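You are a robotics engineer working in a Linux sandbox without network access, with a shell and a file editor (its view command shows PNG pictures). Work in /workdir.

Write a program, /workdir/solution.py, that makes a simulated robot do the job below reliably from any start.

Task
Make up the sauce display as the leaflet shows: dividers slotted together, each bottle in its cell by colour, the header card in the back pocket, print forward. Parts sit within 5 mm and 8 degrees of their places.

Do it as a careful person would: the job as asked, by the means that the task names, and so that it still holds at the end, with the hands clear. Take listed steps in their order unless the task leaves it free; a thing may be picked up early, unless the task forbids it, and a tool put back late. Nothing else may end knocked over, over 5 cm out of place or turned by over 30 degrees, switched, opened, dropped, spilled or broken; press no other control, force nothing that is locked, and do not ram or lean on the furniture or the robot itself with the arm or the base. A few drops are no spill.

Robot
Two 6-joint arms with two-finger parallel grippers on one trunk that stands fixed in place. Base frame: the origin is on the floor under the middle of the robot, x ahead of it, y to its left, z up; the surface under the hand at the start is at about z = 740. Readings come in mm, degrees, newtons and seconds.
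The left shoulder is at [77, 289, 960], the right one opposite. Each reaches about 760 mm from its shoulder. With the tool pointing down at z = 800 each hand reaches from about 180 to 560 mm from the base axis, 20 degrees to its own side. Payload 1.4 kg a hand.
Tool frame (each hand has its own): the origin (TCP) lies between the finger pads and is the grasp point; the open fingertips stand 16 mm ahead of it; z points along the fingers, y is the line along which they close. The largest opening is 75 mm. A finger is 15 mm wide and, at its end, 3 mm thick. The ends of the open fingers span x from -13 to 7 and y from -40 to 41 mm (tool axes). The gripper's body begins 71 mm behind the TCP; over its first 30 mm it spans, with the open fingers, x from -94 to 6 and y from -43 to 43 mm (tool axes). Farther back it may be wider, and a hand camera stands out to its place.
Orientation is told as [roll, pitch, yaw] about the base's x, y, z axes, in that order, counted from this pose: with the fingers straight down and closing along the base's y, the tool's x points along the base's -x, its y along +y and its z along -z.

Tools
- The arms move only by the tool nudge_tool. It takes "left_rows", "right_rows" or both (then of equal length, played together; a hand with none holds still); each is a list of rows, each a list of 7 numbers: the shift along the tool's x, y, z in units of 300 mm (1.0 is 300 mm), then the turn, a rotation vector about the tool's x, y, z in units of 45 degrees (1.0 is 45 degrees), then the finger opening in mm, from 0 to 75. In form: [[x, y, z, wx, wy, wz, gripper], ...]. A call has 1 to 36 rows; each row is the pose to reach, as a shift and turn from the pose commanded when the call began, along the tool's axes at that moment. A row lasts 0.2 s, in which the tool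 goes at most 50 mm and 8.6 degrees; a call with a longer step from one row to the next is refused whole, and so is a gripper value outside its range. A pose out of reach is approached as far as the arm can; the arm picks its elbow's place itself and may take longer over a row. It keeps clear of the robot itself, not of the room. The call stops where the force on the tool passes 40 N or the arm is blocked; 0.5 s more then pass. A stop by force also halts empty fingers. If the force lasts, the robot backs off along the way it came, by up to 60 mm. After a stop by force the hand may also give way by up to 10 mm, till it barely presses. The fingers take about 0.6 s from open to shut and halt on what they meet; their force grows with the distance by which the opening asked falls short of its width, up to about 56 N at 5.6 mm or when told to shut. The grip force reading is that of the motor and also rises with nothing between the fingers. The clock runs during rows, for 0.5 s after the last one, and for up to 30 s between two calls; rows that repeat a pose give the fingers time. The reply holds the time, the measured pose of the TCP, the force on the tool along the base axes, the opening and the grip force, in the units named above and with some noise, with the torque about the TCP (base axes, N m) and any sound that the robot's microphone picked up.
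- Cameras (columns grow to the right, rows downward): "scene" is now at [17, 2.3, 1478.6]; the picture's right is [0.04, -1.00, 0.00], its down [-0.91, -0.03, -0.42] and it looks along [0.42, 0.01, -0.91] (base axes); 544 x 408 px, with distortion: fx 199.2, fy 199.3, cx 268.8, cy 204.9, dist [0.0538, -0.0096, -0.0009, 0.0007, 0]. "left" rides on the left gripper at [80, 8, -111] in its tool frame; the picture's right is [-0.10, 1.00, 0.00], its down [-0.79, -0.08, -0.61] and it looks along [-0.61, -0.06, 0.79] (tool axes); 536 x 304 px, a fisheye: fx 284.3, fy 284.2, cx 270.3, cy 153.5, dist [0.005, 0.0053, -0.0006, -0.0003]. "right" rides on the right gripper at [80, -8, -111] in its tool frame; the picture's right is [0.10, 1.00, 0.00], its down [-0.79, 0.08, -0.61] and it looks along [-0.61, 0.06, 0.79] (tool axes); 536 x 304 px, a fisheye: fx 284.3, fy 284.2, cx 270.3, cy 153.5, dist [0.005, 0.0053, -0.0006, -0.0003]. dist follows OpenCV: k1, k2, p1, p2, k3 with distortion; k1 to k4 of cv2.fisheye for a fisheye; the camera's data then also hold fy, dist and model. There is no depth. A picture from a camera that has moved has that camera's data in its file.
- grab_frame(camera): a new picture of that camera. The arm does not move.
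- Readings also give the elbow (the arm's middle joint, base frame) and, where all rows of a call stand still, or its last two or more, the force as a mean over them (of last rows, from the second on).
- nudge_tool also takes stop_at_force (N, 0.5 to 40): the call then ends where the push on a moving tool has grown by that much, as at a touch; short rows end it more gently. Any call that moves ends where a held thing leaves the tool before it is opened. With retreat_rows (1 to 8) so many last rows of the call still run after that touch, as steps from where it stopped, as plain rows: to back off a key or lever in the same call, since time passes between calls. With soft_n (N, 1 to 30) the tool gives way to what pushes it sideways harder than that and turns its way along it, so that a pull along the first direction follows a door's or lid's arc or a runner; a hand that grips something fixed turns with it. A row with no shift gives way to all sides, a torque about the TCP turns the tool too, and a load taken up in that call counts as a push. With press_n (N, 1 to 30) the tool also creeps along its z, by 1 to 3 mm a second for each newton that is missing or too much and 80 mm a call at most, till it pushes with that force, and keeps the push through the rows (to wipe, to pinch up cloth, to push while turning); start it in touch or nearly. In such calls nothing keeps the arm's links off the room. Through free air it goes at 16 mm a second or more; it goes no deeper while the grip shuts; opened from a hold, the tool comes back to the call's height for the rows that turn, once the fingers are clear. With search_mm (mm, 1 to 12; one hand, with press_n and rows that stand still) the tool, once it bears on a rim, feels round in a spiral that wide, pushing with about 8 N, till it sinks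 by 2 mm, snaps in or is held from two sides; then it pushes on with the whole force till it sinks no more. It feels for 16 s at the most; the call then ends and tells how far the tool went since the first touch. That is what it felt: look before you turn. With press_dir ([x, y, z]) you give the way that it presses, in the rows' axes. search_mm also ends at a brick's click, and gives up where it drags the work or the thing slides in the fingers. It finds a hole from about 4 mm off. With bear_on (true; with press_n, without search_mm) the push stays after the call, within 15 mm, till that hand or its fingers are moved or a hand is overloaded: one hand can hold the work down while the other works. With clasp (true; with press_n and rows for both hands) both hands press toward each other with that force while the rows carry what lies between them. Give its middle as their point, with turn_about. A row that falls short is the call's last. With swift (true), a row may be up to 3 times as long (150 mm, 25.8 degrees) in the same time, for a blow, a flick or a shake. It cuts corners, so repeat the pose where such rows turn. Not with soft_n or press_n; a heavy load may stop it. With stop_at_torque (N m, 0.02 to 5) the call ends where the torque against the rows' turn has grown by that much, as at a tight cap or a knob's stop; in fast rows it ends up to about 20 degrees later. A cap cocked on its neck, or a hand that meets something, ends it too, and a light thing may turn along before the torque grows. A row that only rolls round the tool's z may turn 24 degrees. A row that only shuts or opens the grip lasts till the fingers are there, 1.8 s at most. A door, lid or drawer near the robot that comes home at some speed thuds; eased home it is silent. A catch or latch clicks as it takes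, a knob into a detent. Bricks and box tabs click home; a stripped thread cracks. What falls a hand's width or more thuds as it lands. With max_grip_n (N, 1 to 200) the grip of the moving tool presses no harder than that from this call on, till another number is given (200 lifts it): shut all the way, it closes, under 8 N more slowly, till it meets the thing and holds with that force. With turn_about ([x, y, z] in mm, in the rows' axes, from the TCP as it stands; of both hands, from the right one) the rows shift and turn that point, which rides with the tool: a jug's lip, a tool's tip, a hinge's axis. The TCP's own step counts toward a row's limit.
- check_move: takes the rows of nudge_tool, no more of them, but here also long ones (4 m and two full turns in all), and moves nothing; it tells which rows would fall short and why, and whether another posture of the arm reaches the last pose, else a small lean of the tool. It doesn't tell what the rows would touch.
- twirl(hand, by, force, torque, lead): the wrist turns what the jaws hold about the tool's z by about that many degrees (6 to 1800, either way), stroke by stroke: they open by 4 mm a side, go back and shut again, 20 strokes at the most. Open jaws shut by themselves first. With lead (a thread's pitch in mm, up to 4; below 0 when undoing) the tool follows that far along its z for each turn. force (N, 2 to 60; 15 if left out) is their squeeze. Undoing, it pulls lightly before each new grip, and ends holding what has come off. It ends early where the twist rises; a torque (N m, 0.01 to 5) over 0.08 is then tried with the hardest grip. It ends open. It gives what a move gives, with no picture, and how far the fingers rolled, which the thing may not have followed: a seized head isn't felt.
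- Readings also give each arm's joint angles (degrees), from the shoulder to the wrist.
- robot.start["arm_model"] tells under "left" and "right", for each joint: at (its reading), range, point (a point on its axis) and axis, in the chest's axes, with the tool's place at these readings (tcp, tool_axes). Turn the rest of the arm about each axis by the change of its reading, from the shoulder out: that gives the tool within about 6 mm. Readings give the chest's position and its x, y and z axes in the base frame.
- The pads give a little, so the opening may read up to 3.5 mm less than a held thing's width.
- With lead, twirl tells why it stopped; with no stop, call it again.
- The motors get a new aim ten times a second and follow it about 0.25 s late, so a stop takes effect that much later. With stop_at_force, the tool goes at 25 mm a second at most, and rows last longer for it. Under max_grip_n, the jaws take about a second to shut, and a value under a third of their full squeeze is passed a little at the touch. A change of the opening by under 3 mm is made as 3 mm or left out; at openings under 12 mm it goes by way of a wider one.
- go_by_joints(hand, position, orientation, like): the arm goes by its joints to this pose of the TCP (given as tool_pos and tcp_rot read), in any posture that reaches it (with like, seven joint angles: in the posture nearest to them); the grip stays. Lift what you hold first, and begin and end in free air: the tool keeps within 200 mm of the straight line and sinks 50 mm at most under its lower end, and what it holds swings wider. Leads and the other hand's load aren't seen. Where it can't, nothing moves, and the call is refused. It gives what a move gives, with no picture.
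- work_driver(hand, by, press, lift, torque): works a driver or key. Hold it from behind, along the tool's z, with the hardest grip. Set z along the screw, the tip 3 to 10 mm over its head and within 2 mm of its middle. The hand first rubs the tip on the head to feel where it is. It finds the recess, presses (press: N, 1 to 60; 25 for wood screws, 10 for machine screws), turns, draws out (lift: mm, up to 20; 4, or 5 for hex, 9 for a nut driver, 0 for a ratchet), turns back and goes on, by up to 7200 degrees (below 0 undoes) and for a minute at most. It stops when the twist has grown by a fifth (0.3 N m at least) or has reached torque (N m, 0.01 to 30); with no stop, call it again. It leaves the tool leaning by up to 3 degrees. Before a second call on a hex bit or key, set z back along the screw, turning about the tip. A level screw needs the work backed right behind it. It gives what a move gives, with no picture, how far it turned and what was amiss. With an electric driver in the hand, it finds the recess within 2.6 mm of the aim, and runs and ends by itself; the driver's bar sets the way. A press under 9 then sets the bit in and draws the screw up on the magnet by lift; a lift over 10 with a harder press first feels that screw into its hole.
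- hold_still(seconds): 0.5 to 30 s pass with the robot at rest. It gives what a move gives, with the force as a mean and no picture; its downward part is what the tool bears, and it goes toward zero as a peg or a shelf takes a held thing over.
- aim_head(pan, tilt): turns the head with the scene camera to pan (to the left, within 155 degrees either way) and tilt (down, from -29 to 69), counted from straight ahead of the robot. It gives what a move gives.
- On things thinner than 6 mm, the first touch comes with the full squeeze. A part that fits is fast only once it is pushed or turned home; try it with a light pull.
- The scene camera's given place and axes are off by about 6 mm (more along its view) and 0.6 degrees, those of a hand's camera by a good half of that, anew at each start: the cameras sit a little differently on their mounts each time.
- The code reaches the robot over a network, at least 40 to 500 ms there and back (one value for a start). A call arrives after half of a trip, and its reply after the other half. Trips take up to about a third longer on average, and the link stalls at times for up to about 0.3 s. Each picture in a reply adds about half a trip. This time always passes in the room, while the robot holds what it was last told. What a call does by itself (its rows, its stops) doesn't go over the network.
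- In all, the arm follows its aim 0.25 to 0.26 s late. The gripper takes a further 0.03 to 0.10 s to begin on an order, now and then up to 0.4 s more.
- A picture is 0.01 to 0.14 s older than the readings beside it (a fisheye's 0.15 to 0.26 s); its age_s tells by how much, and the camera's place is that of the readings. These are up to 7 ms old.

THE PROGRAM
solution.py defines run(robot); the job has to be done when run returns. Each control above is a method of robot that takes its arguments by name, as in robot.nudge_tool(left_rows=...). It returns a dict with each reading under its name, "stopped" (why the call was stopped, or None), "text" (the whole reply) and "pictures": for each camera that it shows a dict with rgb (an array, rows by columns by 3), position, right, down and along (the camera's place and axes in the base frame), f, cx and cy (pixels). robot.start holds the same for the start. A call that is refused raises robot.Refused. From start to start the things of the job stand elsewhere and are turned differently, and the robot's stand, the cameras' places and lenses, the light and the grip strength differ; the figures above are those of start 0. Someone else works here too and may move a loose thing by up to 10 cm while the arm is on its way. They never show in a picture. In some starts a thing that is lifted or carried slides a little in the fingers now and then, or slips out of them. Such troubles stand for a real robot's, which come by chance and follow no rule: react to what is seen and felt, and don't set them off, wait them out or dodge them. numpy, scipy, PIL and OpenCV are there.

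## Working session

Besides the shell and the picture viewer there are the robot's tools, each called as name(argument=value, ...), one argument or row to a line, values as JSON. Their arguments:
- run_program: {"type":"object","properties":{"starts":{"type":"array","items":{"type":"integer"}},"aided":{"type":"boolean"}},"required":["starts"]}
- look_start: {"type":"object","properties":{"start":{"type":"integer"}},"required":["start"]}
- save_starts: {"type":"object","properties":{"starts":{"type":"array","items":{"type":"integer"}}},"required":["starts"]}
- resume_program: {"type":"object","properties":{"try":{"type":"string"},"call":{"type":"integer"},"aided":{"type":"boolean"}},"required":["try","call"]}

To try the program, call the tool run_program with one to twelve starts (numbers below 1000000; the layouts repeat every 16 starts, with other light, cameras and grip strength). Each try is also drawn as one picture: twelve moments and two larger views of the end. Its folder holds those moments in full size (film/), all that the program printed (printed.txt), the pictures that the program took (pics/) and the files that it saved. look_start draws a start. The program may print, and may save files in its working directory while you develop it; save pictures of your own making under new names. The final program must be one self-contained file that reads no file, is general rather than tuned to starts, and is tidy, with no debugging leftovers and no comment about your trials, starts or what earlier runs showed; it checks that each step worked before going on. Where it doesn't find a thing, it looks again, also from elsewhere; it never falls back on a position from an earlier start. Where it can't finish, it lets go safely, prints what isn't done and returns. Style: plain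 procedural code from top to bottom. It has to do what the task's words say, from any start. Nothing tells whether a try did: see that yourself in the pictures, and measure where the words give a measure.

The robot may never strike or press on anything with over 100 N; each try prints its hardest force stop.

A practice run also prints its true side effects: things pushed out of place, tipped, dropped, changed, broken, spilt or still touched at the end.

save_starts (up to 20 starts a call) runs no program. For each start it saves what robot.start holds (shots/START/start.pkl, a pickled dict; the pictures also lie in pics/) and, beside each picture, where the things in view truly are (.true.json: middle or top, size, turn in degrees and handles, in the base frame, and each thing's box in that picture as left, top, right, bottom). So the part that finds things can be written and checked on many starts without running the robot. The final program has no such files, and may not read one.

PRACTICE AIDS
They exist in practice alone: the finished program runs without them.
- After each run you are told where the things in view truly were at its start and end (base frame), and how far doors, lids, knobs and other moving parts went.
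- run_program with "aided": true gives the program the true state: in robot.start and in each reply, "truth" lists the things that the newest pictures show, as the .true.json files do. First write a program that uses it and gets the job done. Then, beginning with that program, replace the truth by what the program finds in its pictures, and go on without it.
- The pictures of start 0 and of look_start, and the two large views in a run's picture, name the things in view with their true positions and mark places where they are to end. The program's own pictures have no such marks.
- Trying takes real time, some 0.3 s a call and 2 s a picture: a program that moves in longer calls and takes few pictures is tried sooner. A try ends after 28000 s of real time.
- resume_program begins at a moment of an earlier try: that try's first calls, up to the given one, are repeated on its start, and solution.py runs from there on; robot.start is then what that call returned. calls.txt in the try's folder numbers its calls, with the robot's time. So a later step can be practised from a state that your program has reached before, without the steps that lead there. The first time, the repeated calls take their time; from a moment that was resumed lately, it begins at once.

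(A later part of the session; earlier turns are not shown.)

```bash
cd /workdir; ls; wc -l src/*; ls runs 2>/dev/null | tail -30
```

```text
ba.py
build.py
dev.py
e2.py
e3.py
ed.py
events.py
fin.py
geo0.py
kin.py
lib0.py
model0.py
mont.py
pics
reach1.py
runs
shots
solution.py
src
start0
t1.py
t10.py
t11.py
t12.py
t13.py
t14.py
t15.py
t16.py
t17.py
t18.py
t19.py
t2.py
t20.py
t21.py
t22.py
t23.py
t24.py
t25.py
t26.py
t27.py
t28.py
t29.py
t3.py
t30.py
t31.py
t32.py
t33.py
t34.py
t35.py
t36.py
t37.py
t38.py
t39.py
t4.py
t40.py
t5.py
t6.py
t7.py
t8.py
t9.py
tmp
tr.sh
up.py
vis0.py
   94 src/a_base.py
  127 src/b_model.py
  195 src/c_vision.py
  120 src/d_arm.py
  186 src/e_look.py
  170 src/f_move.py
   97 src/g_station.py
  145 src/h_plan.py
  326 src/i_job.py
  106 src/z_dev.py
 1566 total
015_start53
015_start54
015_start56
015_start62
016_start64
016_start65
016_start66
016_start67
016_start68
016_start69
016_start70
016_start71
016_start72
016_start73
016_start78
016_start79
017_start65
018_start78
019_start81
019_start82
019_start83
019_start84
019_start86
019_start88
019_start89
019_start90
019_start91
019_start92
019_start94
019_start95
```

```bash
cd /workdir; cat build.py; cat tr.sh; cat ed.py; cat src/a_base.py src/b_model.py
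```

```text
# python3 build.py [final | dev [RUN CK]...]
import os,sys,glob,pickle
src=''.join(open(f).read() for f in sorted(glob.glob('/workdir/src/[a-y]_*.py'))).rstrip()+'\n'
if sys.argv[1]=='dev':
    blobs={}
    for run,k in zip(sys.argv[2::2],sys.argv[3::2]):
        d=glob.glob(f'/workdir/runs/{run}*')[0]; blob=open(f'{d}/ck_{int(k):02d}.pkl','rb').read(); n=pickle.loads(blob)[2]
        r=[r for m,_,_,r in pickle.load(open(d+'/log.pkl','rb'))[0] if m==n][0]
        key=tuple(map(float,r['left_tool_pos'] if 'left_tool_pos' in r else list(r['pictures'].values())[0]['position'])); blobs[key]=blob; print('resume',d,'call',n,key)
    src+=f'\n_RESUME = {blobs!r}\n_ONLY = {os.environ.get("ONLY","")!r}\n'+open('/workdir/src/z_dev.py').read()
open('/workdir/solution.py','w').write(src); compile(src,'solution.py','exec')
#!/bin/bash
# tr.sh RUN FROM TO : compact trace between call numbers;  tr.sh RUN : plans and troubles
d=$(ls -d runs/$1* | head -1)
if [ -z "$2" ]; then grep 'TROUBLE\|=====' $d/trace.txt | sed -E 's/ real.*//; s/===== //' | cut -c1-90 | tr '\n' ';'; echo; exit; fi
awk -v a=$2 -v b=$3 '{n=substr($1,2)+0} n>=a && n<=b' $d/trace.txt | grep -v '  look \|survey' | sed -E 's/ +/ /g; s/\[ /[/g; s/ t[0-9.]+ / /; s/ F\[[^]]*\]//; s/ at \[[^]]*\](.*foot)/\1/; s/(lag \[[^ ]+ [^ ]+ [^ ]+) [^]]*\]/\1]/; s/(short|long) divider|header card//; s/est-true/e/' | cut -c1-${W:-190}
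def sub(f,a,b,n=1):
    f='/workdir/src/'+[x for x in __import__('os').listdir('/workdir/src') if x.startswith(f)][0]
    s=open(f).read(); assert s.count(a)>=1,(f,a); open(f,'w').write(s.replace(a,b) if n==0 else s.replace(a,b,n))
def func(f,name,new):
    import re
    f='/workdir/src/'+[x for x in __import__('os').listdir('/workdir/src') if x.startswith(f)][0]
    s=open(f).read(); m=re.search(r'^def '+name+r'\(.*?(?=^\S|\Z)',s[s.index('def '+name+'('):].replace('def '+name+'(','def '+name+'(',1),re.S|re.M)
    i=s.index('\ndef '+name+'(')+1; m=re.search(r'\n\n\n(?=\S)|\n*\Z',s[i:]); j=i+m.start()
    open(f,'w').write(s[:i]+new.strip('\n')+s[j:] if new.strip() else s[:i]+s[j+3:])
"""Make up the sauce display: dividers, two rows of bottles, header card.

All poses are 4x4 matrices in the bench frame: its origin is on the bench top under
the middle of the tray, x points to the tray's back, y to its left, z up (mm, degrees).
The pictures are matched against a model of the work station. That tells where the
hands truly are and how a part sits in the fingers.
"""
from functools import cache
from itertools import product
from types import SimpleNamespace

import cv2
import numpy as np
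from scipy.ndimage import gaussian_filter1d
from scipy.spatial.distance import cdist
from scipy.spatial.transform import Rotation

SIDE = {"left": 1, "right": -1}
OTHER = {"left": "right", "right": "left"}
BENCH_Z = 740.0
PITCH = 47.4                    # from cell to cell
FLOOR, RIM, POCKET_RIM = 9.5, 57.5, 69.5
POCKET_X = 51.2
STAND_FLOOR = 6.0
DIVIDER_H, CARD_H, BOTTLE_H = 68.0, 185.0, 112.0
LEAFLET_ROW = ("red", "green", "yellow", "green", "red")


class Trouble(Exception):
    """A step did not work out."""


# ---------------------------------------------------------------- poses

def shift(x=0.0, y=0.0, z=0.0):
    pose = np.eye(4)
    pose[:3, 3] = x, y, z
    return pose


def turn(axis, angle):
    cos, sin = np.cos(np.radians(angle)), np.sin(np.radians(angle))
    i, j = {"x": (1, 2), "y": (2, 0), "z": (0, 1)}[axis]
    pose = np.eye(4)
    pose[i, i], pose[i, j], pose[j, i], pose[j, j] = cos, -sin, sin, cos
    return pose


DOWN = np.diag([-1.0, 1.0, -1.0, 1.0])
inv = np.linalg.inv
norm = np.linalg.norm


def pointing(azimuth, tilt):
    """Fingers closing level, leaning from straight down by tilt towards the azimuth."""
    return turn("z", azimuth) @ turn("y", -tilt) @ DOWN


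def apply(pose, points):
    return np.asarray(points, float) @ pose[:3, :3].T + pose[:3, 3]


def displaced(pose, step):
    """The pose shifted by step[:3] and turned about its own origin by step[3:], in outer axes."""
    out = pose.copy()
    out[:3, :3] = Rotation.from_rotvec(step[3:], degrees=True).as_matrix() @ pose[:3, :3]
    out[:3, 3] += step[:3]
    return out


def motion(step, pivot):
    """The rigid motion that displaces things by a step about the pivot."""
    return displaced(shift(*pivot), step) @ shift(*-pivot)


def difference(start, end):
    """The step that displaces start to end."""
    spin = Rotation.from_matrix(end[:3, :3] @ start[:3, :3].T).as_rotvec(degrees=True)
    return np.r_[end[:3, 3] - start[:3, 3], spin]


def lever(arm):
    """Carries a small step over to a point that lies at arm from the step's origin."""
    out = np.eye(6)
    out[:3, 3:] = np.radians(np.cross(np.eye(3), arm)).T
    return out


def spread(sigmas, pose=np.eye(4)):
    """Covariance of a step, from its standard deviations along the axes of a pose."""
    axes = np.kron(np.eye(2), pose[:3, :3])
    return axes @ np.diag(np.square(sigmas)) @ axes.T


# ---------------------------------------------------------------- shapes of things

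PAINTS = {                      # colour of a face that looks up, and of one that looks sideways
    "bench": ((20, 75, 135), (20, 75, 135)),
    "board": ((205, 150, 80), (135, 88, 38)),
    "tray floor": ((185, 135, 68), (135, 88, 38)),
    "wood": ((165, 128, 58), (112, 86, 38)),
    "steel": ((66, 72, 70), (36, 42, 46)),
    "finger": ((38, 38, 36), (38, 38, 36)),
    "red": ((205, 45, 38), (150, 23, 21)),
    "green": ((95, 150, 38), (58, 107, 23)),
    "yellow": ((230, 175, 40), (185, 130, 20)),
    "backdrop": ((130, 130, 130), (130, 130, 130)),
    "unknown": ((np.nan,) * 3, (np.nan,) * 3),
}
PRINT = (115, 15, 22)


def loft(low, high, paint, printed=(), gap=5.0):
    """A convex solid between two rings of corners, with sample points along its edges."""
    low, high = np.array(low, float), np.array(high, float)
    low2, high2 = np.roll(low, -1, 0), np.roll(high, -1, 0)
    middle = (low + high).mean(0) / 2
    lids = [np.cross(ring[1] - ring[0], ring[2] - ring[0]) for ring in (low, high)]
    normals = np.vstack([np.cross(high2 - low, high - low2), lids])
    spots = np.vstack([(low + low2 + high + high2) / 4, low[0], high[0]])
    normals *= (np.sign(((spots - middle) * normals).sum(1)) / norm(normals, axis=1))[:, None]
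    colours = np.where(normals[:, 2:] > 0.7, *np.array(PAINTS[paint], float))
    colours[list(printed)] = PRINT
    starts, runs = np.vstack([low, high, low]), np.vstack([low2 - low, high2 - high, high - low])
    lengths = norm(runs, axis=1)
    counts = (lengths / gap + 0.7).astype(int) * (paint not in ("bench", "unknown"))
    edge = np.repeat(np.arange(len(counts)), counts)
    along = (np.arange(len(edge)) - (np.cumsum(counts) - counts)[edge] + 0.5) / counts[edge]
    return dict(normals=normals, offsets=(spots * normals).sum(1), colours=colours, middle=middle,
                radius=norm(np.vstack([low, high]) - middle, axis=1).max(),
                points=starts[edge] + runs[edge] * along[:, None], tangents=runs[edge] / lengths[edge, None])


def oblong(xs, ys, z):
    (x0, x1), (y0, y1) = sorted(xs), sorted(ys)
    return [(x0, y0, z), (x0, y1, z), (x1, y1, z), (x1, y0, z)]


def block(xs, ys, zs, paint, printed=()):
    """Its faces are numbered: 0 front, 1 left, 2 back, 3 right."""
    return loft(oblong(xs, ys, zs[0]), oblong(xs, ys, zs[1]), paint, printed)


def bottle(colour, corners=28):
    """A bottle that stands on z = 0."""
    angles = np.arange(corners) * 2 * np.pi / corners
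    rings = [np.c_[r * np.cos(angles), r * np.sin(angles), np.full(corners, z)] for r, z in BOTTLE_PROFILE]
    return [loft(rings[i], rings[i + 1], colour, gap=3.0) for i in (0, 1, 2, 4)]


def placed(solids, pose):
    axes, out = pose[:3, :3], []
    for solid in solids:
        normals = solid["normals"] @ axes.T
        out.append(dict(solid, normals=normals, offsets=solid["offsets"] + normals @ pose[:3, 3],
                        middle=apply(pose, solid["middle"]), points=apply(pose, solid["points"]),
                        tangents=solid["tangents"] @ axes.T))
    return out


def edge_points(solids):
    return np.vstack([solid["points"] for solid in solids])


def stand(half_length, height, foot):
    """A wooden stand that holds a board along its y."""
    rails = [block((s * 2.3, s * 12), (-half_length, half_length), (6, height), "wood") for s in (-1, 1)]
    return rails + [block((-14, 14), (-foot, foot), (0, 5.8), "wood")]


def slotted(half_length, slots, from_top):
    """A divider along its y, standing on z = 0."""
    heights = (33.0, 62.5, DIVIDER_H) if from_top else (35.0, 5.5, 0.0)
    solid_part = (0, heights[0]) if from_top else (heights[0], DIVIDER_H)
    out = [block((-1.5, 1.5), (-half_length, half_length), solid_part, "board")]
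    for a, b in zip([None] + slots, slots + [None]):
        rings = [oblong((-1.5, 1.5), (-half_length if a is None else a + w, half_length if b is None else b - w), z)
                 for w, z in zip((2.2, 2.2, 5.2), heights)]
        out += [loft(rings[0], rings[1], "board"), loft(rings[1], rings[2], "board")]
    return out


SLOTS = [PITCH * k for k in (-1.5, -0.5, 0.5, 1.5)]
LONG_STAND, CARD_STAND = shift(-130, 0, STAND_FLOOR), shift(125, 0, STAND_FLOOR)
SHORT_STANDS = [shift(95, y, STAND_FLOOR) @ turn("z", 90) for y in (-250, -195, 195, 250)]
BENCH = [block((-190, 440), (-650, 650), (-30, 0), "bench")]
LEAFLET = [loft(oblong((165, 440), (40, 650), 0), oblong((270, 440), (40, 650), 400), "unknown")]
STATION = [block((-49, -46), (-117.2, 117.2), (6, RIM), "board", [0]),
           block((46, 49), (-117.2, 117.2), (6, RIM), "board"),
           block((53.5, 56.5), (-117.2, 117.2), (6, POCKET_RIM), "board"),
           block((-49, 56), (117.2, 120.2), (6, RIM), "board", [0, 1]),
           block((-49, 56), (-120.2, -117.2), (6, RIM), "board", [0, 3]),
           block((-46, 46), (-117.2, 117.2), (6, FLOOR - 0.1), "tray floor"),
           block((-57.5, 64.7), (-142.7, 142.7), (0, 6), "steel"),
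           block((-57.5, 64.7), (120.2, 128.3), (6, 20.3), "steel"),
           block((-57.5, 64.7), (-128.3, -120.2), (6, 20.3), "steel")]
STATION += placed(stand(80, 21.2, 94), shift(-130)) + placed(stand(90, 54.3, 104), shift(125))
for place in SHORT_STANDS:
    STATION += placed(stand(35, 21.2, 49), shift(z=-STAND_FLOOR) @ place)

BOTTLE_PROFILE = [(20.5, 0), (20.5, 69.8), (10.5, 88.9), (10.5, 93.6), (12.35, 93.6), (12.35, 111.4)]
SHAPES = {"long divider": slotted(116, SLOTS, True), "short divider": slotted(45, [0.0], False),
          "header card": [block((-1.5, 1.5), (-115.5, 115.5), (0, CARD_H), "board", [0])]}
SHAPES.update({colour: bottle(colour) for colour in LEAFLET_ROW})
HEIGHTS = {"long divider": DIVIDER_H, "short divider": DIVIDER_H, "header card": CARD_H, **dict.fromkeys(LEAFLET_ROW, BOTTLE_H)}

# One finger, level by level: z, x towards the camera, x away from it, inner y, outer y.
FINGER = [(16, 6.8, -3.7, 0.1, 2.7), (7, 6.9, -11.9, 0, 4.2), (-11, 7, -29.2, 1, 7.4), (-50, 7.1, -61.9, 3.2, 23.5)]


def gripper(opening, paint="finger", margin=0.0):
    """The fingers in the tool frame, and the body behind them."""
    out = [block((-95, 10), (-opening / 2 - 30, opening / 2 + 30), (-100, -47), "unknown"),
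           block((-95, 10), (-60, 60), (-190, -66), "unknown")]
    for s in (-1, 1):
        rings = [oblong((near + margin, far - margin), (s * (opening / 2 + a - margin), s * (opening / 2 + b + margin)), z + margin)
                 for z, near, far, a, b in FINGER]
        out += [loft(a, b, paint, gap=2.0) for a, b in zip(rings, rings[1:])]
    return out
```

```bash
cd /workdir; cat src/c_vision.py src/d_arm.py
```

```text
# ---------------------------------------------------------------- matching pictures with the model

FAR = 1e4                       # the depth of a ray that meets nothing


def distort(picture, x, y):
    k1, k2, p1, p2, k3 = picture["dist"]
    r2 = x * x + y * y
    gain = 1 + r2 * (k1 + r2 * (k2 + r2 * k3))
    return x * gain + 2 * p1 * x * y + p2 * (r2 + 2 * x * x), y * gain + p1 * (r2 + 2 * y * y) + 2 * p2 * x * y


def fisheye_gain(picture, angle):
    return 1 + sum(k * angle ** (2 * i + 2) for i, k in enumerate(picture["dist"]))


def project(picture, camera, points):
    """Pixels of bench points; far outside the picture for those that the lens can't see."""
    x, y, z = np.moveaxis((points - camera[:3, 3]) @ camera[:3, :3], -1, 0)
    radius = np.hypot(x, y) + 1e-9
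    angle = np.arctan2(radius, z)
    if picture["model"] == "fisheye":
        scale = angle * fisheye_gain(picture, angle) / radius
        x, y = x * scale, y * scale
    else:
        x, y = distort(picture, x / np.maximum(z, 1), y / np.maximum(z, 1))
    pixels = np.stack([picture["f"] * x + picture["cx"], picture["fy"] * y + picture["cy"]], -1)
    return np.where(angle[..., None] < 1.1, pixels, -1000.0)


def rays(picture, camera, pixels):
    u, v = (pixels[..., 0] - picture["cx"]) / picture["f"], (pixels[..., 1] - picture["cy"]) / picture["fy"]
    if picture["model"] == "fisheye":
        angle = radius = np.hypot(u, v) + 1e-9
        for _ in range(3):
            angle = radius / fisheye_gain(picture, angle)
        ways = np.stack([u * np.sin(angle) / radius, v * np.sin(angle) / radius, np.cos(angle)], -1)
    else:
        x, y = u, v
        for _ in range(6):
            xd, yd = distort(picture, x, y)
            x, y = x + u - xd, y + v - yd
        ways = np.stack([x, y, np.ones_like(x)], -1)
    return (ways / norm(ways, axis=-1, keepdims=True)) @ camera[:3, :3].T


def in_picture(picture, pixels, border=3):
    height, width = picture["rgb"].shape[:2]
    return ((pixels > border) & (pixels < np.array([width, height]) - 1 - border)).all(-1)


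def cast(solids, eye, ways):
    """Distance to, and colour of, the first solid along each ray."""
    shape, ways = ways.shape[:-1], ways.reshape(-1, 3)
    depth, colour = np.full(len(ways), FAR), np.full((len(ways), 3), np.nan)
    for solid in solids:
        to = solid["middle"] - eye
        room = to @ to - solid["radius"] ** 2
        near = np.flatnonzero(ways @ to > np.sqrt(room)) if room > 0 else np.arange(len(ways))
        if not len(near):
            continue
        slope = solid["normals"] @ ways[near].T + 1e-12
        reach = (solid["offsets"] - solid["normals"] @ eye)[:, None] / slope
        entries = np.where(slope < 0, reach, -1e9)
        entry = entries.max(0)
        hit = (entry > 0) & (entry < np.where(slope > 0, reach, 1e9).min(0)) & (entry < depth[near])
        depth[near[hit]] = entry[hit]
        colour[near[hit]] = solid["colours"][entries[:, hit].argmax(0)]
    return depth.reshape(shape), colour.reshape(*shape, 3)


def in_sight(solids, camera, points, slack=1.0):
    ways = points - camera[:3, 3]
    distance = norm(ways, axis=-1)
    return cast(solids, camera[:3, 3], ways / distance[..., None])[0] > distance - slack


def pixel_flow(picture, camera, points, pivot):
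    """How the pixels of points move with each part of a small step about the pivot."""
    moves = [np.broadcast_to(e, points.shape) for e in np.eye(3)] + [np.radians(np.cross(e, points - pivot)) for e in np.eye(3)]
    pixels = project(picture, camera, points)
    return np.stack([(project(picture, camera, points + 0.01 * m) - pixels) * 100 for m in moves], -1).clip(-200, 200)


def hues(rgb):
    """How blue, how red and how warm each pixel is, from 0 to 1."""
    r, g, b = np.moveaxis(rgb.astype(np.float32), -1, 0)
    return np.stack([((b - r) / (b + r + 25) - 0.15) * 5, ((r - g) / (r + g + 15) - 0.35) * 6,
                     ((r - b) / (r + b + 25) - 0.15) * 5], -1).clip(0, 1)


def fit_areas(picture, camera, others, body, pivot, cover, blurs=(6, 6, 4, 4, 2.5, 2.5, 1.5, 1.5), cell=4):
    """Rough fit: the step about the pivot that lays the body's blurred colour areas over the picture's."""
    height, width = (n // cell for n in picture["rgb"].shape[:2])
    seen = cv2.resize(hues(picture["rgb"]), (width, height), interpolation=cv2.INTER_AREA)
    ways = rays(picture, camera, np.dstack(np.meshgrid(np.arange(width), np.arange(height))) * cell + (cell - 1) / 2)
    behind, backdrop = cast(others, camera[:3, 3], ways)
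    step, prior = np.zeros(6), inv(cover)
    for blur in blurs:
        depth, colour = cast(placed(body, motion(step, pivot)), camera[:3, 3], ways)
        mine = depth < behind
        colour = np.where(mine[..., None], colour, backdrop)
        known = np.isfinite(colour[..., 0]).astype(np.float32)
        weight = cv2.GaussianBlur(known, (0, 0), blur)[..., None] + 1e-3
        model, real = (cv2.GaussianBlur(a * known[..., None], (0, 0), blur) / weight for a in (hues(np.nan_to_num(colour)), seen))
        slope = np.stack(np.gradient((model + real) / 2, cell, axis=(1, 0)), -1)
        use = mine & (known > 0) & (np.abs(slope).sum((2, 3)) > 0.002)
        flow = pixel_flow(picture, camera, camera[:3, 3] + ways[use] * depth[use, None], pivot + step[:3])
        jacobian, miss = (slope[use] @ flow).reshape(-1, 6), (model - real)[use].ravel()
        weighted = jacobian.T / (1 + (miss / 0.5) ** 2) / (0.4 * blur) ** 2
        step += np.linalg.solve(weighted @ jacobian + prior, weighted @ miss - prior @ step)
    return step


def match_edges(picture, camera, solids, points, tangents, reach, any_colour):
    """For each edge point in sight: its index, its normal in the picture, and the likeness of the
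    model's colour profile to the picture's at half-pixel steps along that normal. With any_colour, a
    profile of the right shape counts too, as for a glossy bottle or a board in front of the leaflet."""
    pixels = project(picture, camera, points)
    index = np.flatnonzero(in_picture(picture, pixels))
    index = index[in_sight(solids, camera, points[index], 0.7)]
    along = project(picture, camera, points[index] + 0.1 * tangents[index]) - pixels[index]
    along /= norm(along, axis=1, keepdims=True) + 1e-12
    across = along[:, ::-1] * (-1, 1)

    def profile(offsets):
        depth, colour = cast(solids, camera[:3, 3], rays(picture, camera, pixels[index, None] + across[:, None] * offsets[:, None]))
        return np.where(depth[..., None] < FAR, colour, PAINTS["backdrop"][0] if any_colour else np.nan)

    keep = np.abs(np.diff(profile(np.array([-0.12, 0.12])), axis=1)).sum((1, 2)) > 30
    index, along, across = index[keep], along[keep], across[keep]
    model = profile(np.arange(-4.75, 5, 0.5))
    keep = np.isfinite(model).all((1, 2))
    index, along, across = index[keep], along[keep], across[keep]
    if not len(index):
        return index, across, np.zeros((0, 4 * reach + 1))
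    model = np.diff(gaussian_filter1d(model[keep], 1.5, axis=1, mode="nearest"), axis=1)[:, 2:-2]
    offsets = np.arange(-3.75 - reach, 4 + reach, 0.5)
    line = pixels[index, None] + across[:, None] * offsets[:, None]
    image = picture["rgb"].astype(np.float32)
    real = sum(cv2.remap(image, (line + a * along[:, None]).astype(np.float32), None, cv2.INTER_LINEAR,
                         borderMode=cv2.BORDER_REPLICATE) for a in (-1.5, 0, 1.5)) / 3
    real = np.lib.stride_tricks.sliding_window_view(np.diff(real, axis=1), model.shape[1], axis=1)
    likeness = np.einsum("ntc,nsct->ns", model, real)
    if any_colour:
        main = model[np.arange(len(model)), norm(model, axis=2).argmax(1)]
        shape = np.einsum("ntc,nc->nt", model, main) / (norm(main, axis=1, keepdims=True) + 1e-6)
        likeness = np.maximum(likeness, 0.85 * norm(np.einsum("nt,nsct->nsc", shape, real), axis=2))
    return index, across, likeness / np.sqrt(((model ** 2).sum((1, 2))[:, None] + 1) * ((real ** 2).sum((2, 3)) + 60))


def best_offsets(likeness, reach):
    """Offset in pixels and height of each line's best match, near ones first."""
    offsets = np.arange(-reach, reach + 0.1, 0.5)
    best = (likeness - 0.15 * (offsets / reach) ** 2).argmax(1).clip(1, len(offsets) - 2)
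    a, b, c = (likeness[np.arange(len(best)), best + k] for k in (-1, 0, 1))
    return offsets[best] + ((a - c) / (2 * np.minimum(a - 2 * b + c, -1e-6))).clip(-1, 1) / 2, b


def fit_edges(picture, camera, others, body, pivot, cover, step=np.zeros(6), reaches=(5, 3, 2), any_colour=False):
    """Fine fit: the body's step about the pivot, the information that the picture holds about it,
    how many edge points should be in sight, and the share of them that were found."""
    prior = inv(cover)
    for reach in reaches:
        solids = placed(body, motion(step, pivot))
        points, tangents = edge_points(solids), np.vstack([solid["tangents"] for solid in solids])
        index, across, likeness = match_edges(picture, camera, others + solids, points, tangents, reach, any_colour)
        offsets, height = best_offsets(likeness, reach)
        jacobian = np.einsum("na,nab->nb", across, pixel_flow(picture, camera, points[index], pivot + step[:3]))
        more = np.zeros(6)
        for scale in np.geomspace(reach / 1.5, max(0.6, reach / 6), 6):
            weight = ((height - 0.5) * 3).clip(0, 1) / (1 + ((offsets - jacobian @ more) / scale) ** 2) ** 2
            weighted = jacobian.T * weight / (2 * scale) ** 2
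            more = np.linalg.solve(weighted @ jacobian + prior, weighted @ offsets - prior @ step)
        step = step + more
    found = (height > 0.6) & (np.abs(offsets - jacobian @ more) < 1)
    return SimpleNamespace(step=step, info=weighted @ jacobian, count=len(index), share=found.sum() / max(len(index), 1))


def fit(picture, camera, others, body, pivot, cover, enough, any_colour=False):
    """The fine fit; if it finds too small a share of the edges, once more after a rough fit."""
    best = fit_edges(picture, camera, others, body, pivot, cover, any_colour=any_colour)
    if best.share < enough and best.count:
        step = fit_areas(picture, camera, others, body, pivot, cover)
        best = max(best, fit_edges(picture, camera, others, body, pivot, cover, step, (8, 5, 3, 2), any_colour), key=lambda f: f.share)
    return best


def given_camera(picture):
    """The camera's pose in the base frame, as the robot reads it."""
    pose = shift(*picture["position"])
    pose[:3, :3] = Rotation.from_matrix(np.array([picture["right"], picture["down"], picture["along"]]).T).as_matrix()
    return pose


# ---------------------------------------------------------------- where the arms are

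LINKS = [(shift(), "z"), (shift(20), "y"), (shift(z=264), "y"), (shift(245, 0, 60), "y"), (shift(74), "z"), (shift(), "x")]
FLANGE = shift(166.3, 0, -44) @ turn("y", 90)
UPPER_ARM, FOREARM, FOREARM_ANGLE = 264.0, np.hypot(245, 60), np.degrees(np.arctan2(245, 60))
LIMITS = np.array([(-120, 120), (-88, 118), (13 - FOREARM_ANGLE, 154 - FOREARM_ANGLE), (-88, 88), (-88, 88), (-118, 118)])

# How large the errors of an arm may be: of the base's place, of the tool's place on the wrist, of each
# joint's zero, its sag under load, its play under load, its scale, and a remainder that holds only nearby.
ERROR_SIZES = np.r_[10, 10, 6, 0.2, 0.2, 0.8, 2, 2, 2, 0.5, 0.5, 0.5,
                    [2.0] * 6, [0.7] * 6, [0.15] * 6, [0.3] * 6, 0.1, 0.08, 0.08, 0.12, 0.12, 0.12]


def shoulder(hand):
    return shift(60, 300 * SIDE[hand], 960)


def link_frames(hand, joints):
    """The frame of each joint and then the tool's, in the base frame."""
    frames = [shoulder(hand)]
    for (offset, axis), angle in zip(LINKS, joints):
        frames.append(frames[-1] @ offset @ turn(axis, angle))
    return np.array(frames[1:] + [frames[-1] @ FLANGE])


def joints_for(hand, tool):
    """The joint angles for a tool pose in the base frame. Out of reach, the elbow is all but straight."""
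    wrist = inv(shoulder(hand)) @ tool @ inv(FLANGE)
    swing = np.degrees(np.arctan2(wrist[1, 3], wrist[0, 3]))
    wrist = turn("z", -swing) @ wrist
    pitch, yaw = np.arctan2(-wrist[2, 0], wrist[0, 0]), np.arcsin(wrist[1, 0].clip(-1, 1))
    roll = np.arctan2(-wrist[1, 2], wrist[1, 1])
    out, up = wrist[0, 3] - 20 - 74 * np.cos(pitch), wrist[2, 3] + 74 * np.sin(pitch)
    bend = np.arccos(np.clip((out ** 2 + up ** 2 - UPPER_ARM ** 2 - FOREARM ** 2) / (2 * UPPER_ARM * FOREARM), -1, 0.997))
    lean = np.degrees(np.arctan2(out, up) - np.arctan2(FOREARM * np.sin(bend), UPPER_ARM + FOREARM * np.cos(bend)))
    elbow = np.degrees(bend) - FOREARM_ANGLE
    return np.array([swing, lean, elbow, np.degrees(pitch) - lean - elbow, np.degrees(yaw), np.degrees(roll)])


def joint_room(joints):
    return np.minimum(joints - LIMITS[:, 0], LIMITS[:, 1] - joints)


def within_reach(hand, tool):
    """The tool pose itself, or the nearest one that the joints allow."""
    joints = joints_for(hand, tool)
    joints[3:] = joints[3:].clip(LIMITS[3:, 0] + 0.5, LIMITS[3:, 1] - 0.5)
    return link_frames(hand, joints)[-1]


def error_basis(job, arm, joints):
    """The tool pose that these joint readings stand for, and how each error displaces it."""
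    frames = job.base @ link_frames(arm.hand, joints)
    tool, origins = frames[-1], frames[:6, :3, 3]
    axes = frames[np.arange(6), :3, [2, 1, 1, 1, 2, 0]]
    by_joint = np.vstack([np.radians(np.cross(axes, tool[:3, 3] - origins)).T, axes.T])
    weights = ((apply(tool, (-44, 0, -100)), 0.8, 6), (origins[3], 0.9, 3), (origins[2], 1.2, 2))
    load = sum(mass * (np.arange(6) < borne) * np.cross(at - origins, axes)[:, 2] for at, mass, borne in weights) / 100
    gains = (1, load, np.tanh(load / 0.05), np.radians(joints), 1)
    return tool, np.hstack([lever(tool[:3, 3]), np.kron(np.eye(2), tool[:3, :3])] + [by_joint * gain for gain in gains])


def tool_pose(job, arm, joints=None):
    """Where the tool truly is, now or at the given joint readings."""
    tool, basis = error_basis(job, arm, arm.joints if joints is None else joints)
    return displaced(tool, basis @ arm.errors)


def tool_doubt(job, arm):
    basis = error_basis(job, arm, arm.joints)[1]
    return basis @ arm.cover @ basis.T


def reading_for(job, arm, goal):
    """What the tool pose will read when the tool is truly at the goal."""
    reading = inv(job.base) @ goal
    for _ in range(3):
        basis = error_basis(job, arm, joints_for(arm.hand, reading))[1]
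        reading = inv(job.base) @ displaced(goal, -basis @ arm.errors)
    return reading


def joints_at(job, arm, goal):
    return joints_for(arm.hand, reading_for(job, arm, goal))


def learn(job, arm, seen, info):
    """Takes in that the best fit to a picture, which holds that much information, puts the tool at seen."""
    tool, basis = error_basis(job, arm, arm.joints)
    gain = arm.cover @ basis.T
    arm.errors = arm.errors + gain @ np.linalg.solve(basis @ gain, difference(tool, seen) - basis @ arm.errors)
    arm.cover = arm.cover - gain @ info @ np.linalg.solve(np.eye(6) + basis @ gain @ info, gain.T)
    arm.cover = (arm.cover + arm.cover.T) / 2
    carry_load(job, arm)


def carry_load(job, arm):
    if arm.load:
        arm.load.pose = tool_pose(job, arm) @ arm.grip


def take_readings(job, reply):
    for hand, arm in job.arms.items():
        roll, pitch, yaw = reply[hand + "_tcp_rot"]
        arm.reading = shift(*reply[hand + "_tool_pos"]) @ turn("z", yaw) @ turn("y", pitch) @ turn("x", roll) @ DOWN
        arm.gap = reply[hand + "_finger_gap"]
        joints = joints_for(hand, arm.reading)
        kept = np.r_[np.ones(len(ERROR_SIZES) - 6), np.exp(-0.02 - np.abs(joints - arm.joints) / 10 - norm(joints - arm.joints) / 30)]
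        arm.errors = arm.errors * kept
        arm.cover = arm.cover * np.outer(kept, kept) + np.diag((1 - kept ** 2) * ERROR_SIZES ** 2)
        arm.joints = joints
        carry_load(job, arm)


def new_arm(hand, lens):
    mount = shift(80, 8 * SIDE[hand], -111) @ turn("z", 90 + 5.6 * SIDE[hand]) @ turn("x", -37.8)
    return SimpleNamespace(hand=hand, lens=lens, mount=mount, joints=np.zeros(6), opening=75.0, load=None, grip=None,
                           errors=np.zeros(len(ERROR_SIZES)), cover=np.diag(ERROR_SIZES ** 2))
```

```bash
cd /workdir; cat src/e_look.py src/f_move.py
```

```text
# ---------------------------------------------------------------- looking

def new_part(kind, pose):
    return SimpleNamespace(kind=kind, pose=pose, settled=True, confirmed=False, done=False)


def is_bottle(part):
    return part.kind in LEAFLET_ROW


def in_tray(pose):
    return abs(pose[0, 3]) < 60 and abs(pose[1, 3]) < 120


def solids_of(parts):
    return [solid for part in parts for solid in placed(SHAPES[part.kind], part.pose)]


def all_but(job, *parts):
    return [other for other in job.parts if not any(other is part for part in parts)]


def hand_masks(job, looking=None):
    """The grippers, as things that hide what lies behind them."""
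    return [solid for arm in job.arms.values()
            for solid in placed(gripper(arm.gap, "unknown", 1 if arm is looking else 4), tool_pose(job, arm))]


def landmarks(job):
    """The solids whose places are known well enough to place a camera by, and the other parts' solids."""
    marks = [part for part in job.parts if not is_bottle(part) and part.settled]
    return BENCH + STATION + solids_of(marks), solids_of(all_but(job, *marks))


def grab(job, camera):
    return job.robot.grab_frame(camera=camera)["pictures"][camera]


def place_hand(job, arm, picture):
    """Learns from a picture of the hand's camera where the hand truly is, and gives that view."""
    tool = tool_pose(job, arm)
    marks, rest = landmarks(job)
    found = fit(picture, tool @ arm.mount, rest + hand_masks(job, arm), marks, tool[:3, 3], tool_doubt(job, arm), 0.7)
    sure = found.count >= 40 and found.share > 0.55
    if sure:
        learn(job, arm, inv(motion(found.step, tool[:3, 3])) @ tool, found.info)
    return SimpleNamespace(picture=picture, camera=tool_pose(job, arm) @ arm.mount, arm=arm, sure=sure)


def look(job, arm):
    return place_hand(job, arm, grab(job, arm.hand))


def pivot_of(part):
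    return apply(part.pose, (0, 0, HEIGHTS[part.kind] / 2))


def fit_part(job, view, part, cover):
    """Moves the part to where the view shows it, trusting it least along the line of sight.
    Gives the fit, with whether it is sure and the covariance that remains."""
    others = BENCH + STATION + solids_of(all_but(job, part)) + hand_masks(job, view.arm)
    found = fit(view.picture, view.camera, others, solids_of([part]), pivot_of(part), cover, 0.7, True)
    found.sure, found.cover = found.count >= 15 and found.share > 0.45, cover
    if found.sure:
        sight = np.r_[pivot_of(part) - view.camera[:3, 3], 0, 0, 0]
        trust = inv(np.eye(6) + found.info @ (spread([0.3, 0.3, 0.3, 0.15, 0.15, 0.15]) + np.outer(sight, sight) * 0.012 ** 2))
        found.cover = inv(inv(cover) + trust @ found.info)
        part.pose = motion(found.cover @ trust @ (inv(cover) + found.info) @ found.step, pivot_of(part)) @ part.pose
    return found


def locate(job, views, part, guesses):
    """Fits the part to all the views, from one guess (a pose and its covariance) after the other, until little
    speaks against one. True if it was seen; if not, it stays where it was thought to be."""
    bar, best, seen = 0, part.pose, False
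    for part.pose, cover in guesses:
        fits = []
        for view in sorted(views, key=lambda view: not view.sure):
            fits.append(fit_part(job, view, part, fits[-1].cover if fits else cover))
        share = (sum(f.share * f.count for f in fits) + 3) / (sum(f.count for f in fits) + 4)
        if any(f.sure for f in fits) and share > bar:
            best, seen = part.pose, True
        if share > 0.7:
            break
        bar = max(bar, share + 0.08, 0.6)
    part.pose = best
    return seen


def fit_mount(arm, picture, cover):
    """Corrects the camera's place on the gripper from the outline of the fingers; gives the covariance that remains."""
    picture = dict(picture, rgb=np.repeat(picture["rgb"].max(2, keepdims=True), 3, 2).clip(0, 130))
    backdrop = [block((-3000, 3000), (-3000, 3000), (150, 160), "backdrop"), block((-210, -200), (-3000, 3000), (-3000, 3000), "backdrop")]
    pivot = arm.mount[:3, 3]
    found = fit_edges(picture, arm.mount, backdrop, gripper(arm.gap), pivot, cover, reaches=(18, 14, 8, 4, 2))
    if found.share < 0.6:
        return cover
    arm.mount = inv(motion(found.step, pivot)) @ arm.mount
    return inv(inv(cover) + found.info)


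def pixel_grid(picture):
    height, width = picture["rgb"].shape[:2]
    return np.dstack(np.meshgrid(np.arange(width), np.arange(height))).astype(float)


def sample(image, pixels):
    """The image's values at an n by m array of pixels, zero outside."""
    return cv2.remap(image, pixels.astype(np.float32), None, cv2.INTER_LINEAR)


def search_station(job, picture):
    """Tries the station's colour pattern all over the bench: the best guess of job.base."""
    camera, middle = shift(z=-BENCH_Z) @ given_camera(picture), shift(500)
    ways = rays(picture, camera, pixel_grid(picture)[::4, ::4].reshape(-1, 2))
    depth, colours = cast(placed(landmarks(job)[0], middle), camera[:3, 3], ways)
    points = camera[:3, 3] + ways * depth[:, None] - middle[:3, 3]
    near = (np.abs(points) < (200, 220, 200)).all(1)
    points, pattern = points[near], hues(colours[near]) - hues(colours[near]).mean(0)
    seen = cv2.GaussianBlur(hues(picture["rgb"]), (0, 0), 2)
    spots = np.array([(x, y, 0) for x in range(300, 750, 15) for y in range(-300, 301, 15)])
    yaws = range(-30, 31, 10)
    scores = np.array([np.einsum("snc,nc->s", sample(seen, project(picture, camera, spots[:, None] + apply(turn("z", yaw), points))), pattern)
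                       for yaw in yaws])
    yaw, spot = np.unravel_index(scores.argmax(), scores.shape)
    return inv(shift(*spots[spot]) @ shift(z=BENCH_Z) @ turn("z", yaws[yaw]))


def place_scene_camera(job, picture):
    """The head camera's pose from the station in its picture, or None."""
    camera = job.base @ given_camera(picture)
    marks, rest = landmarks(job)
    back = lever(-camera[:3, 3])
    cover = back @ spread([6, 6, 9, 0.6, 0.6, 0.6], camera) @ back.T + spread([15, 15, 3, 0.1, 0.1, 4])
    step = fit_areas(picture, camera, rest, marks, np.zeros(3), cover, (3, 3, 2, 2, 1.2, 1.2), 2)
    found = fit_edges(picture, camera, rest + hand_masks(job), marks, np.zeros(3), cover, step, (3, 2, 2))
    return inv(motion(found.step, np.zeros(3))) @ camera if found.share > 0.5 else None


def sauce_colours(rgb):
    """How well each pixel goes with a red, a green and a yellow bottle, from 0 to 1."""
    hue, saturation, value = cv2.split(cv2.cvtColor(np.nan_to_num(rgb).astype(np.float32) / 255, cv2.COLOR_RGB2HSV))
    hue = (hue + 60) % 360 - 60
    bands = {"red": (-25, 16, 0.45), "green": (68, 150, 0.4), "yellow": (32, 64, 0.47)}
    return {colour: (np.minimum(hue - low, high - hue) / 6 + 0.5).clip(0, 1) * ((saturation - full) * 8 + 0.5).clip(0, 1)
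            * ((value - 0.1) * 10).clip(0, 1) for colour, (low, high, full) in bands.items()}


def find_bottles(job, picture, camera, wanted):
    """Tries the top of a bottle all over the bench, and gives the best fits, of each colour as many as wanted."""
    spots = np.array([(x, y, 0.0) for x in range(-280, 320, 5) for y in range(-520, 521, 5) if abs(x) > 70 or abs(y) > 150])
    across = np.cross(spots - camera[:3, 3], (0, 0, 1))
    across /= norm(across, axis=1, keepdims=True)
    inside = [(0, 108), (-7, 106), (7, 106), (0, 95), (0, 82), (-10, 72), (10, 72), (-14, 64), (14, 64), (0, 68)]
    outside = [(-21, 108), (21, 108), (-29, 70), (29, 70), (0, 143)]
    aside, height = np.array(inside + outside, float).T
    points = spots[:, None] + across[:, None] * aside[:, None] + np.outer(height, (0, 0, 1))
    pixels, distance = project(picture, camera, points), norm(points - camera[:3, 3], axis=-1)
    signs = np.r_[np.ones(len(inside)), np.full(len(outside), -0.8)]
    seen = {colour: sample(image, pixels) for colour, image in sauce_colours(picture["rgb"]).items()}
    ways, solids = rays(picture, camera, pixel_grid(picture)), STATION + solids_of(job.parts)
    usable, found = {colour: in_picture(picture, pixels) * 1.0 for colour in seen}, []
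    while len(found) < sum(wanted.values()):
        depth, colours = cast(solids, camera[:3, 3], ways)
        clear = sample(depth.astype(np.float32), pixels) > distance
        if found:
            colours[depth < FAR] = PAINTS[found[-1].kind][0]
        for colour, alike in sauce_colours(colours).items():
            usable[colour] *= clear * (1 - sample(cv2.dilate(alike, np.ones((3, 3))), pixels))
        scores = {colour: (seen[colour] * usable[colour]) @ signs / (usable[colour] @ (signs > 0) + 2) for colour in seen}
        colour = max((c for c in scores if sum(part.kind == c for part in found) < wanted[c]), key=lambda c: scores[c].max())
        if scores[colour].max() < 0.5:
            break
        best = spots[scores[colour].argmax()]
        near = norm(spots - best, axis=1)
        spot = np.average(spots, 0, (near < 20) * (scores[colour] - scores[colour].max() + 0.1).clip(0))
        others = BENCH + LEAFLET + STATION + solids_of(job.parts + found) + hand_masks(job)
        exact = fit_edges(picture, camera, others, placed(SHAPES[colour], shift(*spot)), spot, spread([8, 8, 0.01, 0.01, 0.01, 0.01]), reaches=(2, 2, 2), any_colour=True)
        if exact.share > 0.25:
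            found.append(new_part(colour, shift(*spot + exact.step[:3])))
            solids = solids_of(found[-1:])
        for weights in usable.values():
            weights[near < (38 if exact.share > 0.25 else 15)] = 0
    return found


# ---------------------------------------------------------------- moving

ROW_UNITS = np.repeat([300, 45], 3)
FOREARM_RADIUS = 55
HAND_BALLS = [(x, y, -84, 20) for x in (-76, -44, -12) for y in (-30, 0, 30)]
HAND_BALLS += [(-44, 0, -120, 34), (-44, 0, -166, 42), (20, 0, -125, 12), (50, 0, -122, 13)]


@cache
def hand_balls(opening):
    """Balls (x, y, z, radius) that cover a hand, in its tool frame."""
    tips = edge_points(gripper(opening))[::4]
    carriers = [(x, s * (opening / 2 + 12), -58, 14) for x in (-7, -35, -60) for s in (-1, 1)]
    return np.vstack([np.c_[tips, np.ones(len(tips))], carriers, HAND_BALLS])


def arm_balls(job, arm, joints, opening):
    """Balls that cover the forearm, the hand with its camera and what it holds, in the bench frame."""
    balls = np.vstack([hand_balls(round(opening)), [*apply(arm.mount, (0, 0, -11)), 18]])
    tool, (elbow, wrist) = tool_pose(job, arm, joints), (job.base @ link_frames(arm.hand, joints))[2:4, :3, 3]
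    balls = np.vstack([np.c_[apply(tool, balls[:, :3]), balls[:, 3]], np.c_[np.linspace(elbow, wrist, 6), np.full(6, FOREARM_RADIUS)]])
    return np.vstack([balls, part_balls(arm.load.kind, tool @ arm.grip)]) if arm.load else balls


def part_balls(kind, pose):
    outline = apply(pose, edge_points(SHAPES[kind])[::5])
    return np.c_[outline, np.ones(len(outline))]


def obstacles(job, arm, *ignored):
    """The solids and the other arm's balls, which this arm has to keep clear of."""
    other = job.arms[OTHER[arm.hand]]
    solids = BENCH + LEAFLET + STATION
    for part in all_but(job, arm.load, *ignored):
        margin = 5 if is_bottle(part) and not part.done else 0
        solids += [dict(solid, offsets=solid["offsets"] + margin, radius=solid["radius"] + margin) for solid in solids_of([part])]
    return SimpleNamespace(solids=solids, middles=np.array([s["middle"] for s in solids]), radii=np.array([s["radius"] for s in solids]),
                           balls=arm_balls(job, other, other.joints, other.opening), berth=10, elbow_room=job.elbow_room)


def clearance(balls, around):
    """The room that the balls have. The robot itself insists on more of it between a forearm and the other arm."""
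    gaps = cdist(balls[:, :3], around.balls[:, :3]) - balls[:, 3:] - around.balls[:, 3] - around.berth
    least = min(40, (gaps - around.elbow_room * (np.maximum(balls[:, 3:], around.balls[:, 3]) == FOREARM_RADIUS)).min())
    near = cdist(around.middles, balls[:, :3]) - around.radii[:, None] - balls[:, 3] < least
    for i in np.flatnonzero(near.any(1)):
        solid, some = around.solids[i], balls[near[i]]
        least = min(least, ((some[:, :3] @ solid["normals"].T - solid["offsets"]).max(1) - some[:, 3]).min())
    return least


def strain(job, arm, poses, opening, around):
    """How close the poses come to the joints' limits and to obstacles; infinite if one can't be taken."""
    postures = [joints_at(job, arm, pose) for pose in poses]
    rooms = np.array([joint_room(joints) for joints in postures])
    if rooms.min() < 2:
        return np.inf
    free = min(clearance(arm_balls(job, arm, joints, opening), around) for joints in postures)
    return np.exp(-rooms.min(0) / (8, 8, 14, 8, 14, 25)).sum() + 2 * np.exp(-free / 8) if free > 1 else np.inf


def play(job, moves, **options):
    """Sends arms through commanded poses. Each move is an arm and its poses."""
    for first in range(0, len(moves[0][1]), 36):
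        batches = [(arm, [within_reach(arm.hand, aim) for aim in aims[first:first + 36]]) for arm, aims in moves]
        rows = {arm.hand + "_rows": [[*(difference(np.eye(4), inv(arm.aim) @ aim) / ROW_UNITS).tolist(), float(arm.opening)] for aim in aims]
                for arm, aims in batches}
        try:
            reply = job.robot.nudge_tool(**rows, **options)
        except job.robot.Refused as refusal:
            raise Trouble(f"a move was refused: {refusal}")
        take_readings(job, reply)
        why = reply["stopped"] or ("out of reach" in reply["text"] and "out of reach")
        for arm, aims in batches:
            arm.aim = arm.reading if why else aims[-1]
        if why:
            job.elbow_room += 8 * ("meet the other arm" in reply["text"])
            raise Trouble(f"a move ended early: {why}")


def gently(count):
    """Shares of a way, row by row: a soft start, a soft end and a rest."""
    shares = np.arange(1, np.ceil(count) + 2) / (np.ceil(count) + 1)
    return np.r_[shares ** 2 * (3 - 2 * shares), 1]


def glide(job, steps, pace=20):
    """Moves the aim of each arm straight by its step."""
    shares = gently(max(max(norm(step[:3]) / pace, norm(step[3:]) / 4) for _, step in steps))
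    play(job, [(arm, [displaced(arm.aim, step * share) for share in shares]) for arm, step in steps])


def step_to(job, arm, goal):
    """The step that takes the tool from where it is to the goal, and so makes up for the arm's lag."""
    return difference(arm.reading, reading_for(job, arm, goal))


def ease(job, arm, goal):
    glide(job, [(arm, step_to(job, arm, goal))])


def rise_by(job, height, *arms):
    """Goes straight up. The aim starts from where the arm is, and leads it by what friction takes."""
    glide(job, [(arm, difference(arm.aim, shift(z=height + 5) @ arm.reading)) for arm in arms], 12)


def leg_length(arm, start, end):
    """The rows that a move by the joints needs."""
    tools = [link_frames(arm.hand, joints)[-1] for joints in np.linspace(start, end, 7)]
    steps = np.array([difference(a, b) for a, b in zip(tools, tools[1:])])
    return 6 * max(norm(steps[:, :3], axis=1).max() / 30, norm(steps[:, 3:], axis=1).max() / 5.2)


def detours(arm, joints):
    """The posture itself, and those with the tool drawn back, or raised and drawn in towards the shoulder."""
    tool, inward = link_frames(arm.hand, joints)[-1], turn("z", joints[0])[:3, 0] * -1
    others = [joints_for(arm.hand, shift(*(inward * back + (0, 0, rise))) @ tool)
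              for rise in (0, 30, 70, 120, 180) for back in (0, 50, 130) if rise or back]
    others.append(joints_for(arm.hand, tool @ shift(z=-70)))
    return [joints] + [other for other in others if joint_room(other).min() > 2]


def find_route(job, arm, end):
    """The shortest clear way to a posture by two detours at the most: a list of postures, or None."""
    around, opening = obstacles(job, arm), max(arm.gap, arm.opening)
    ends = [(tool_pose(job, arm, q)[:3, 3], clearance(arm_balls(job, arm, q, opening), around)) for q in (arm.joints, end)]

    @cache
    def clear(start, stop, margin):
        for joints in np.linspace(start, stop, int(2 * leg_length(arm, start, stop)) + 2):
            at = tool_pose(job, arm, joints)[:3, 3]
            needed = min(margin, *(free - 3 + margin * norm(at - spot) / 120 for spot, free in ends))
            if clearance(arm_balls(job, arm, joints, opening), around) < needed:
                return False
        return True

    routes = [np.array([arm.joints, a, b, end]) for a in detours(arm, arm.joints) for b in detours(arm, end)]
    routes.sort(key=lambda r: norm(np.diff(r, axis=0) * (2, 2, 2, 1, 1, 0.5), axis=1).sum())
    for margin, route in product((18, 8), routes):
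        if all(clear(tuple(route[i]), tuple(route[i + 1]), margin) for i in (0, 2, 1)):
            return route
    return None


def follow(job, arm, route):
    for start, end in zip(route, route[1:]):
        if norm(end - start) > 0.1:
            lag = difference(link_frames(arm.hand, start)[-1], arm.aim)
            rows = leg_length(arm, start, end) + norm(lag[:3]) / 20 + norm(lag[3:]) / 4
            aims = [displaced(link_frames(arm.hand, start + (end - start) * share)[-1], lag * (1 - share)) for share in gently(rows)]
            play(job, [(arm, aims)])


def travel(job, arm, end):
    route = find_route(job, arm, end)
    if route is None:
        raise Trouble(f"no clear way for the {arm.hand} arm")
    follow(job, arm, route)


def set_fingers(job, arm, opening, **options):
    arm.opening = opening
    play(job, [(arm, [arm.aim] * 2)], **options)


def parked(arm):
    """The posture that keeps the arm out of the head camera's view of the bench."""
    return joints_for(arm.hand, shift(200, 530 * SIDE[arm.hand], 1020) @ pointing(30 * SIDE[arm.hand], 10))
```

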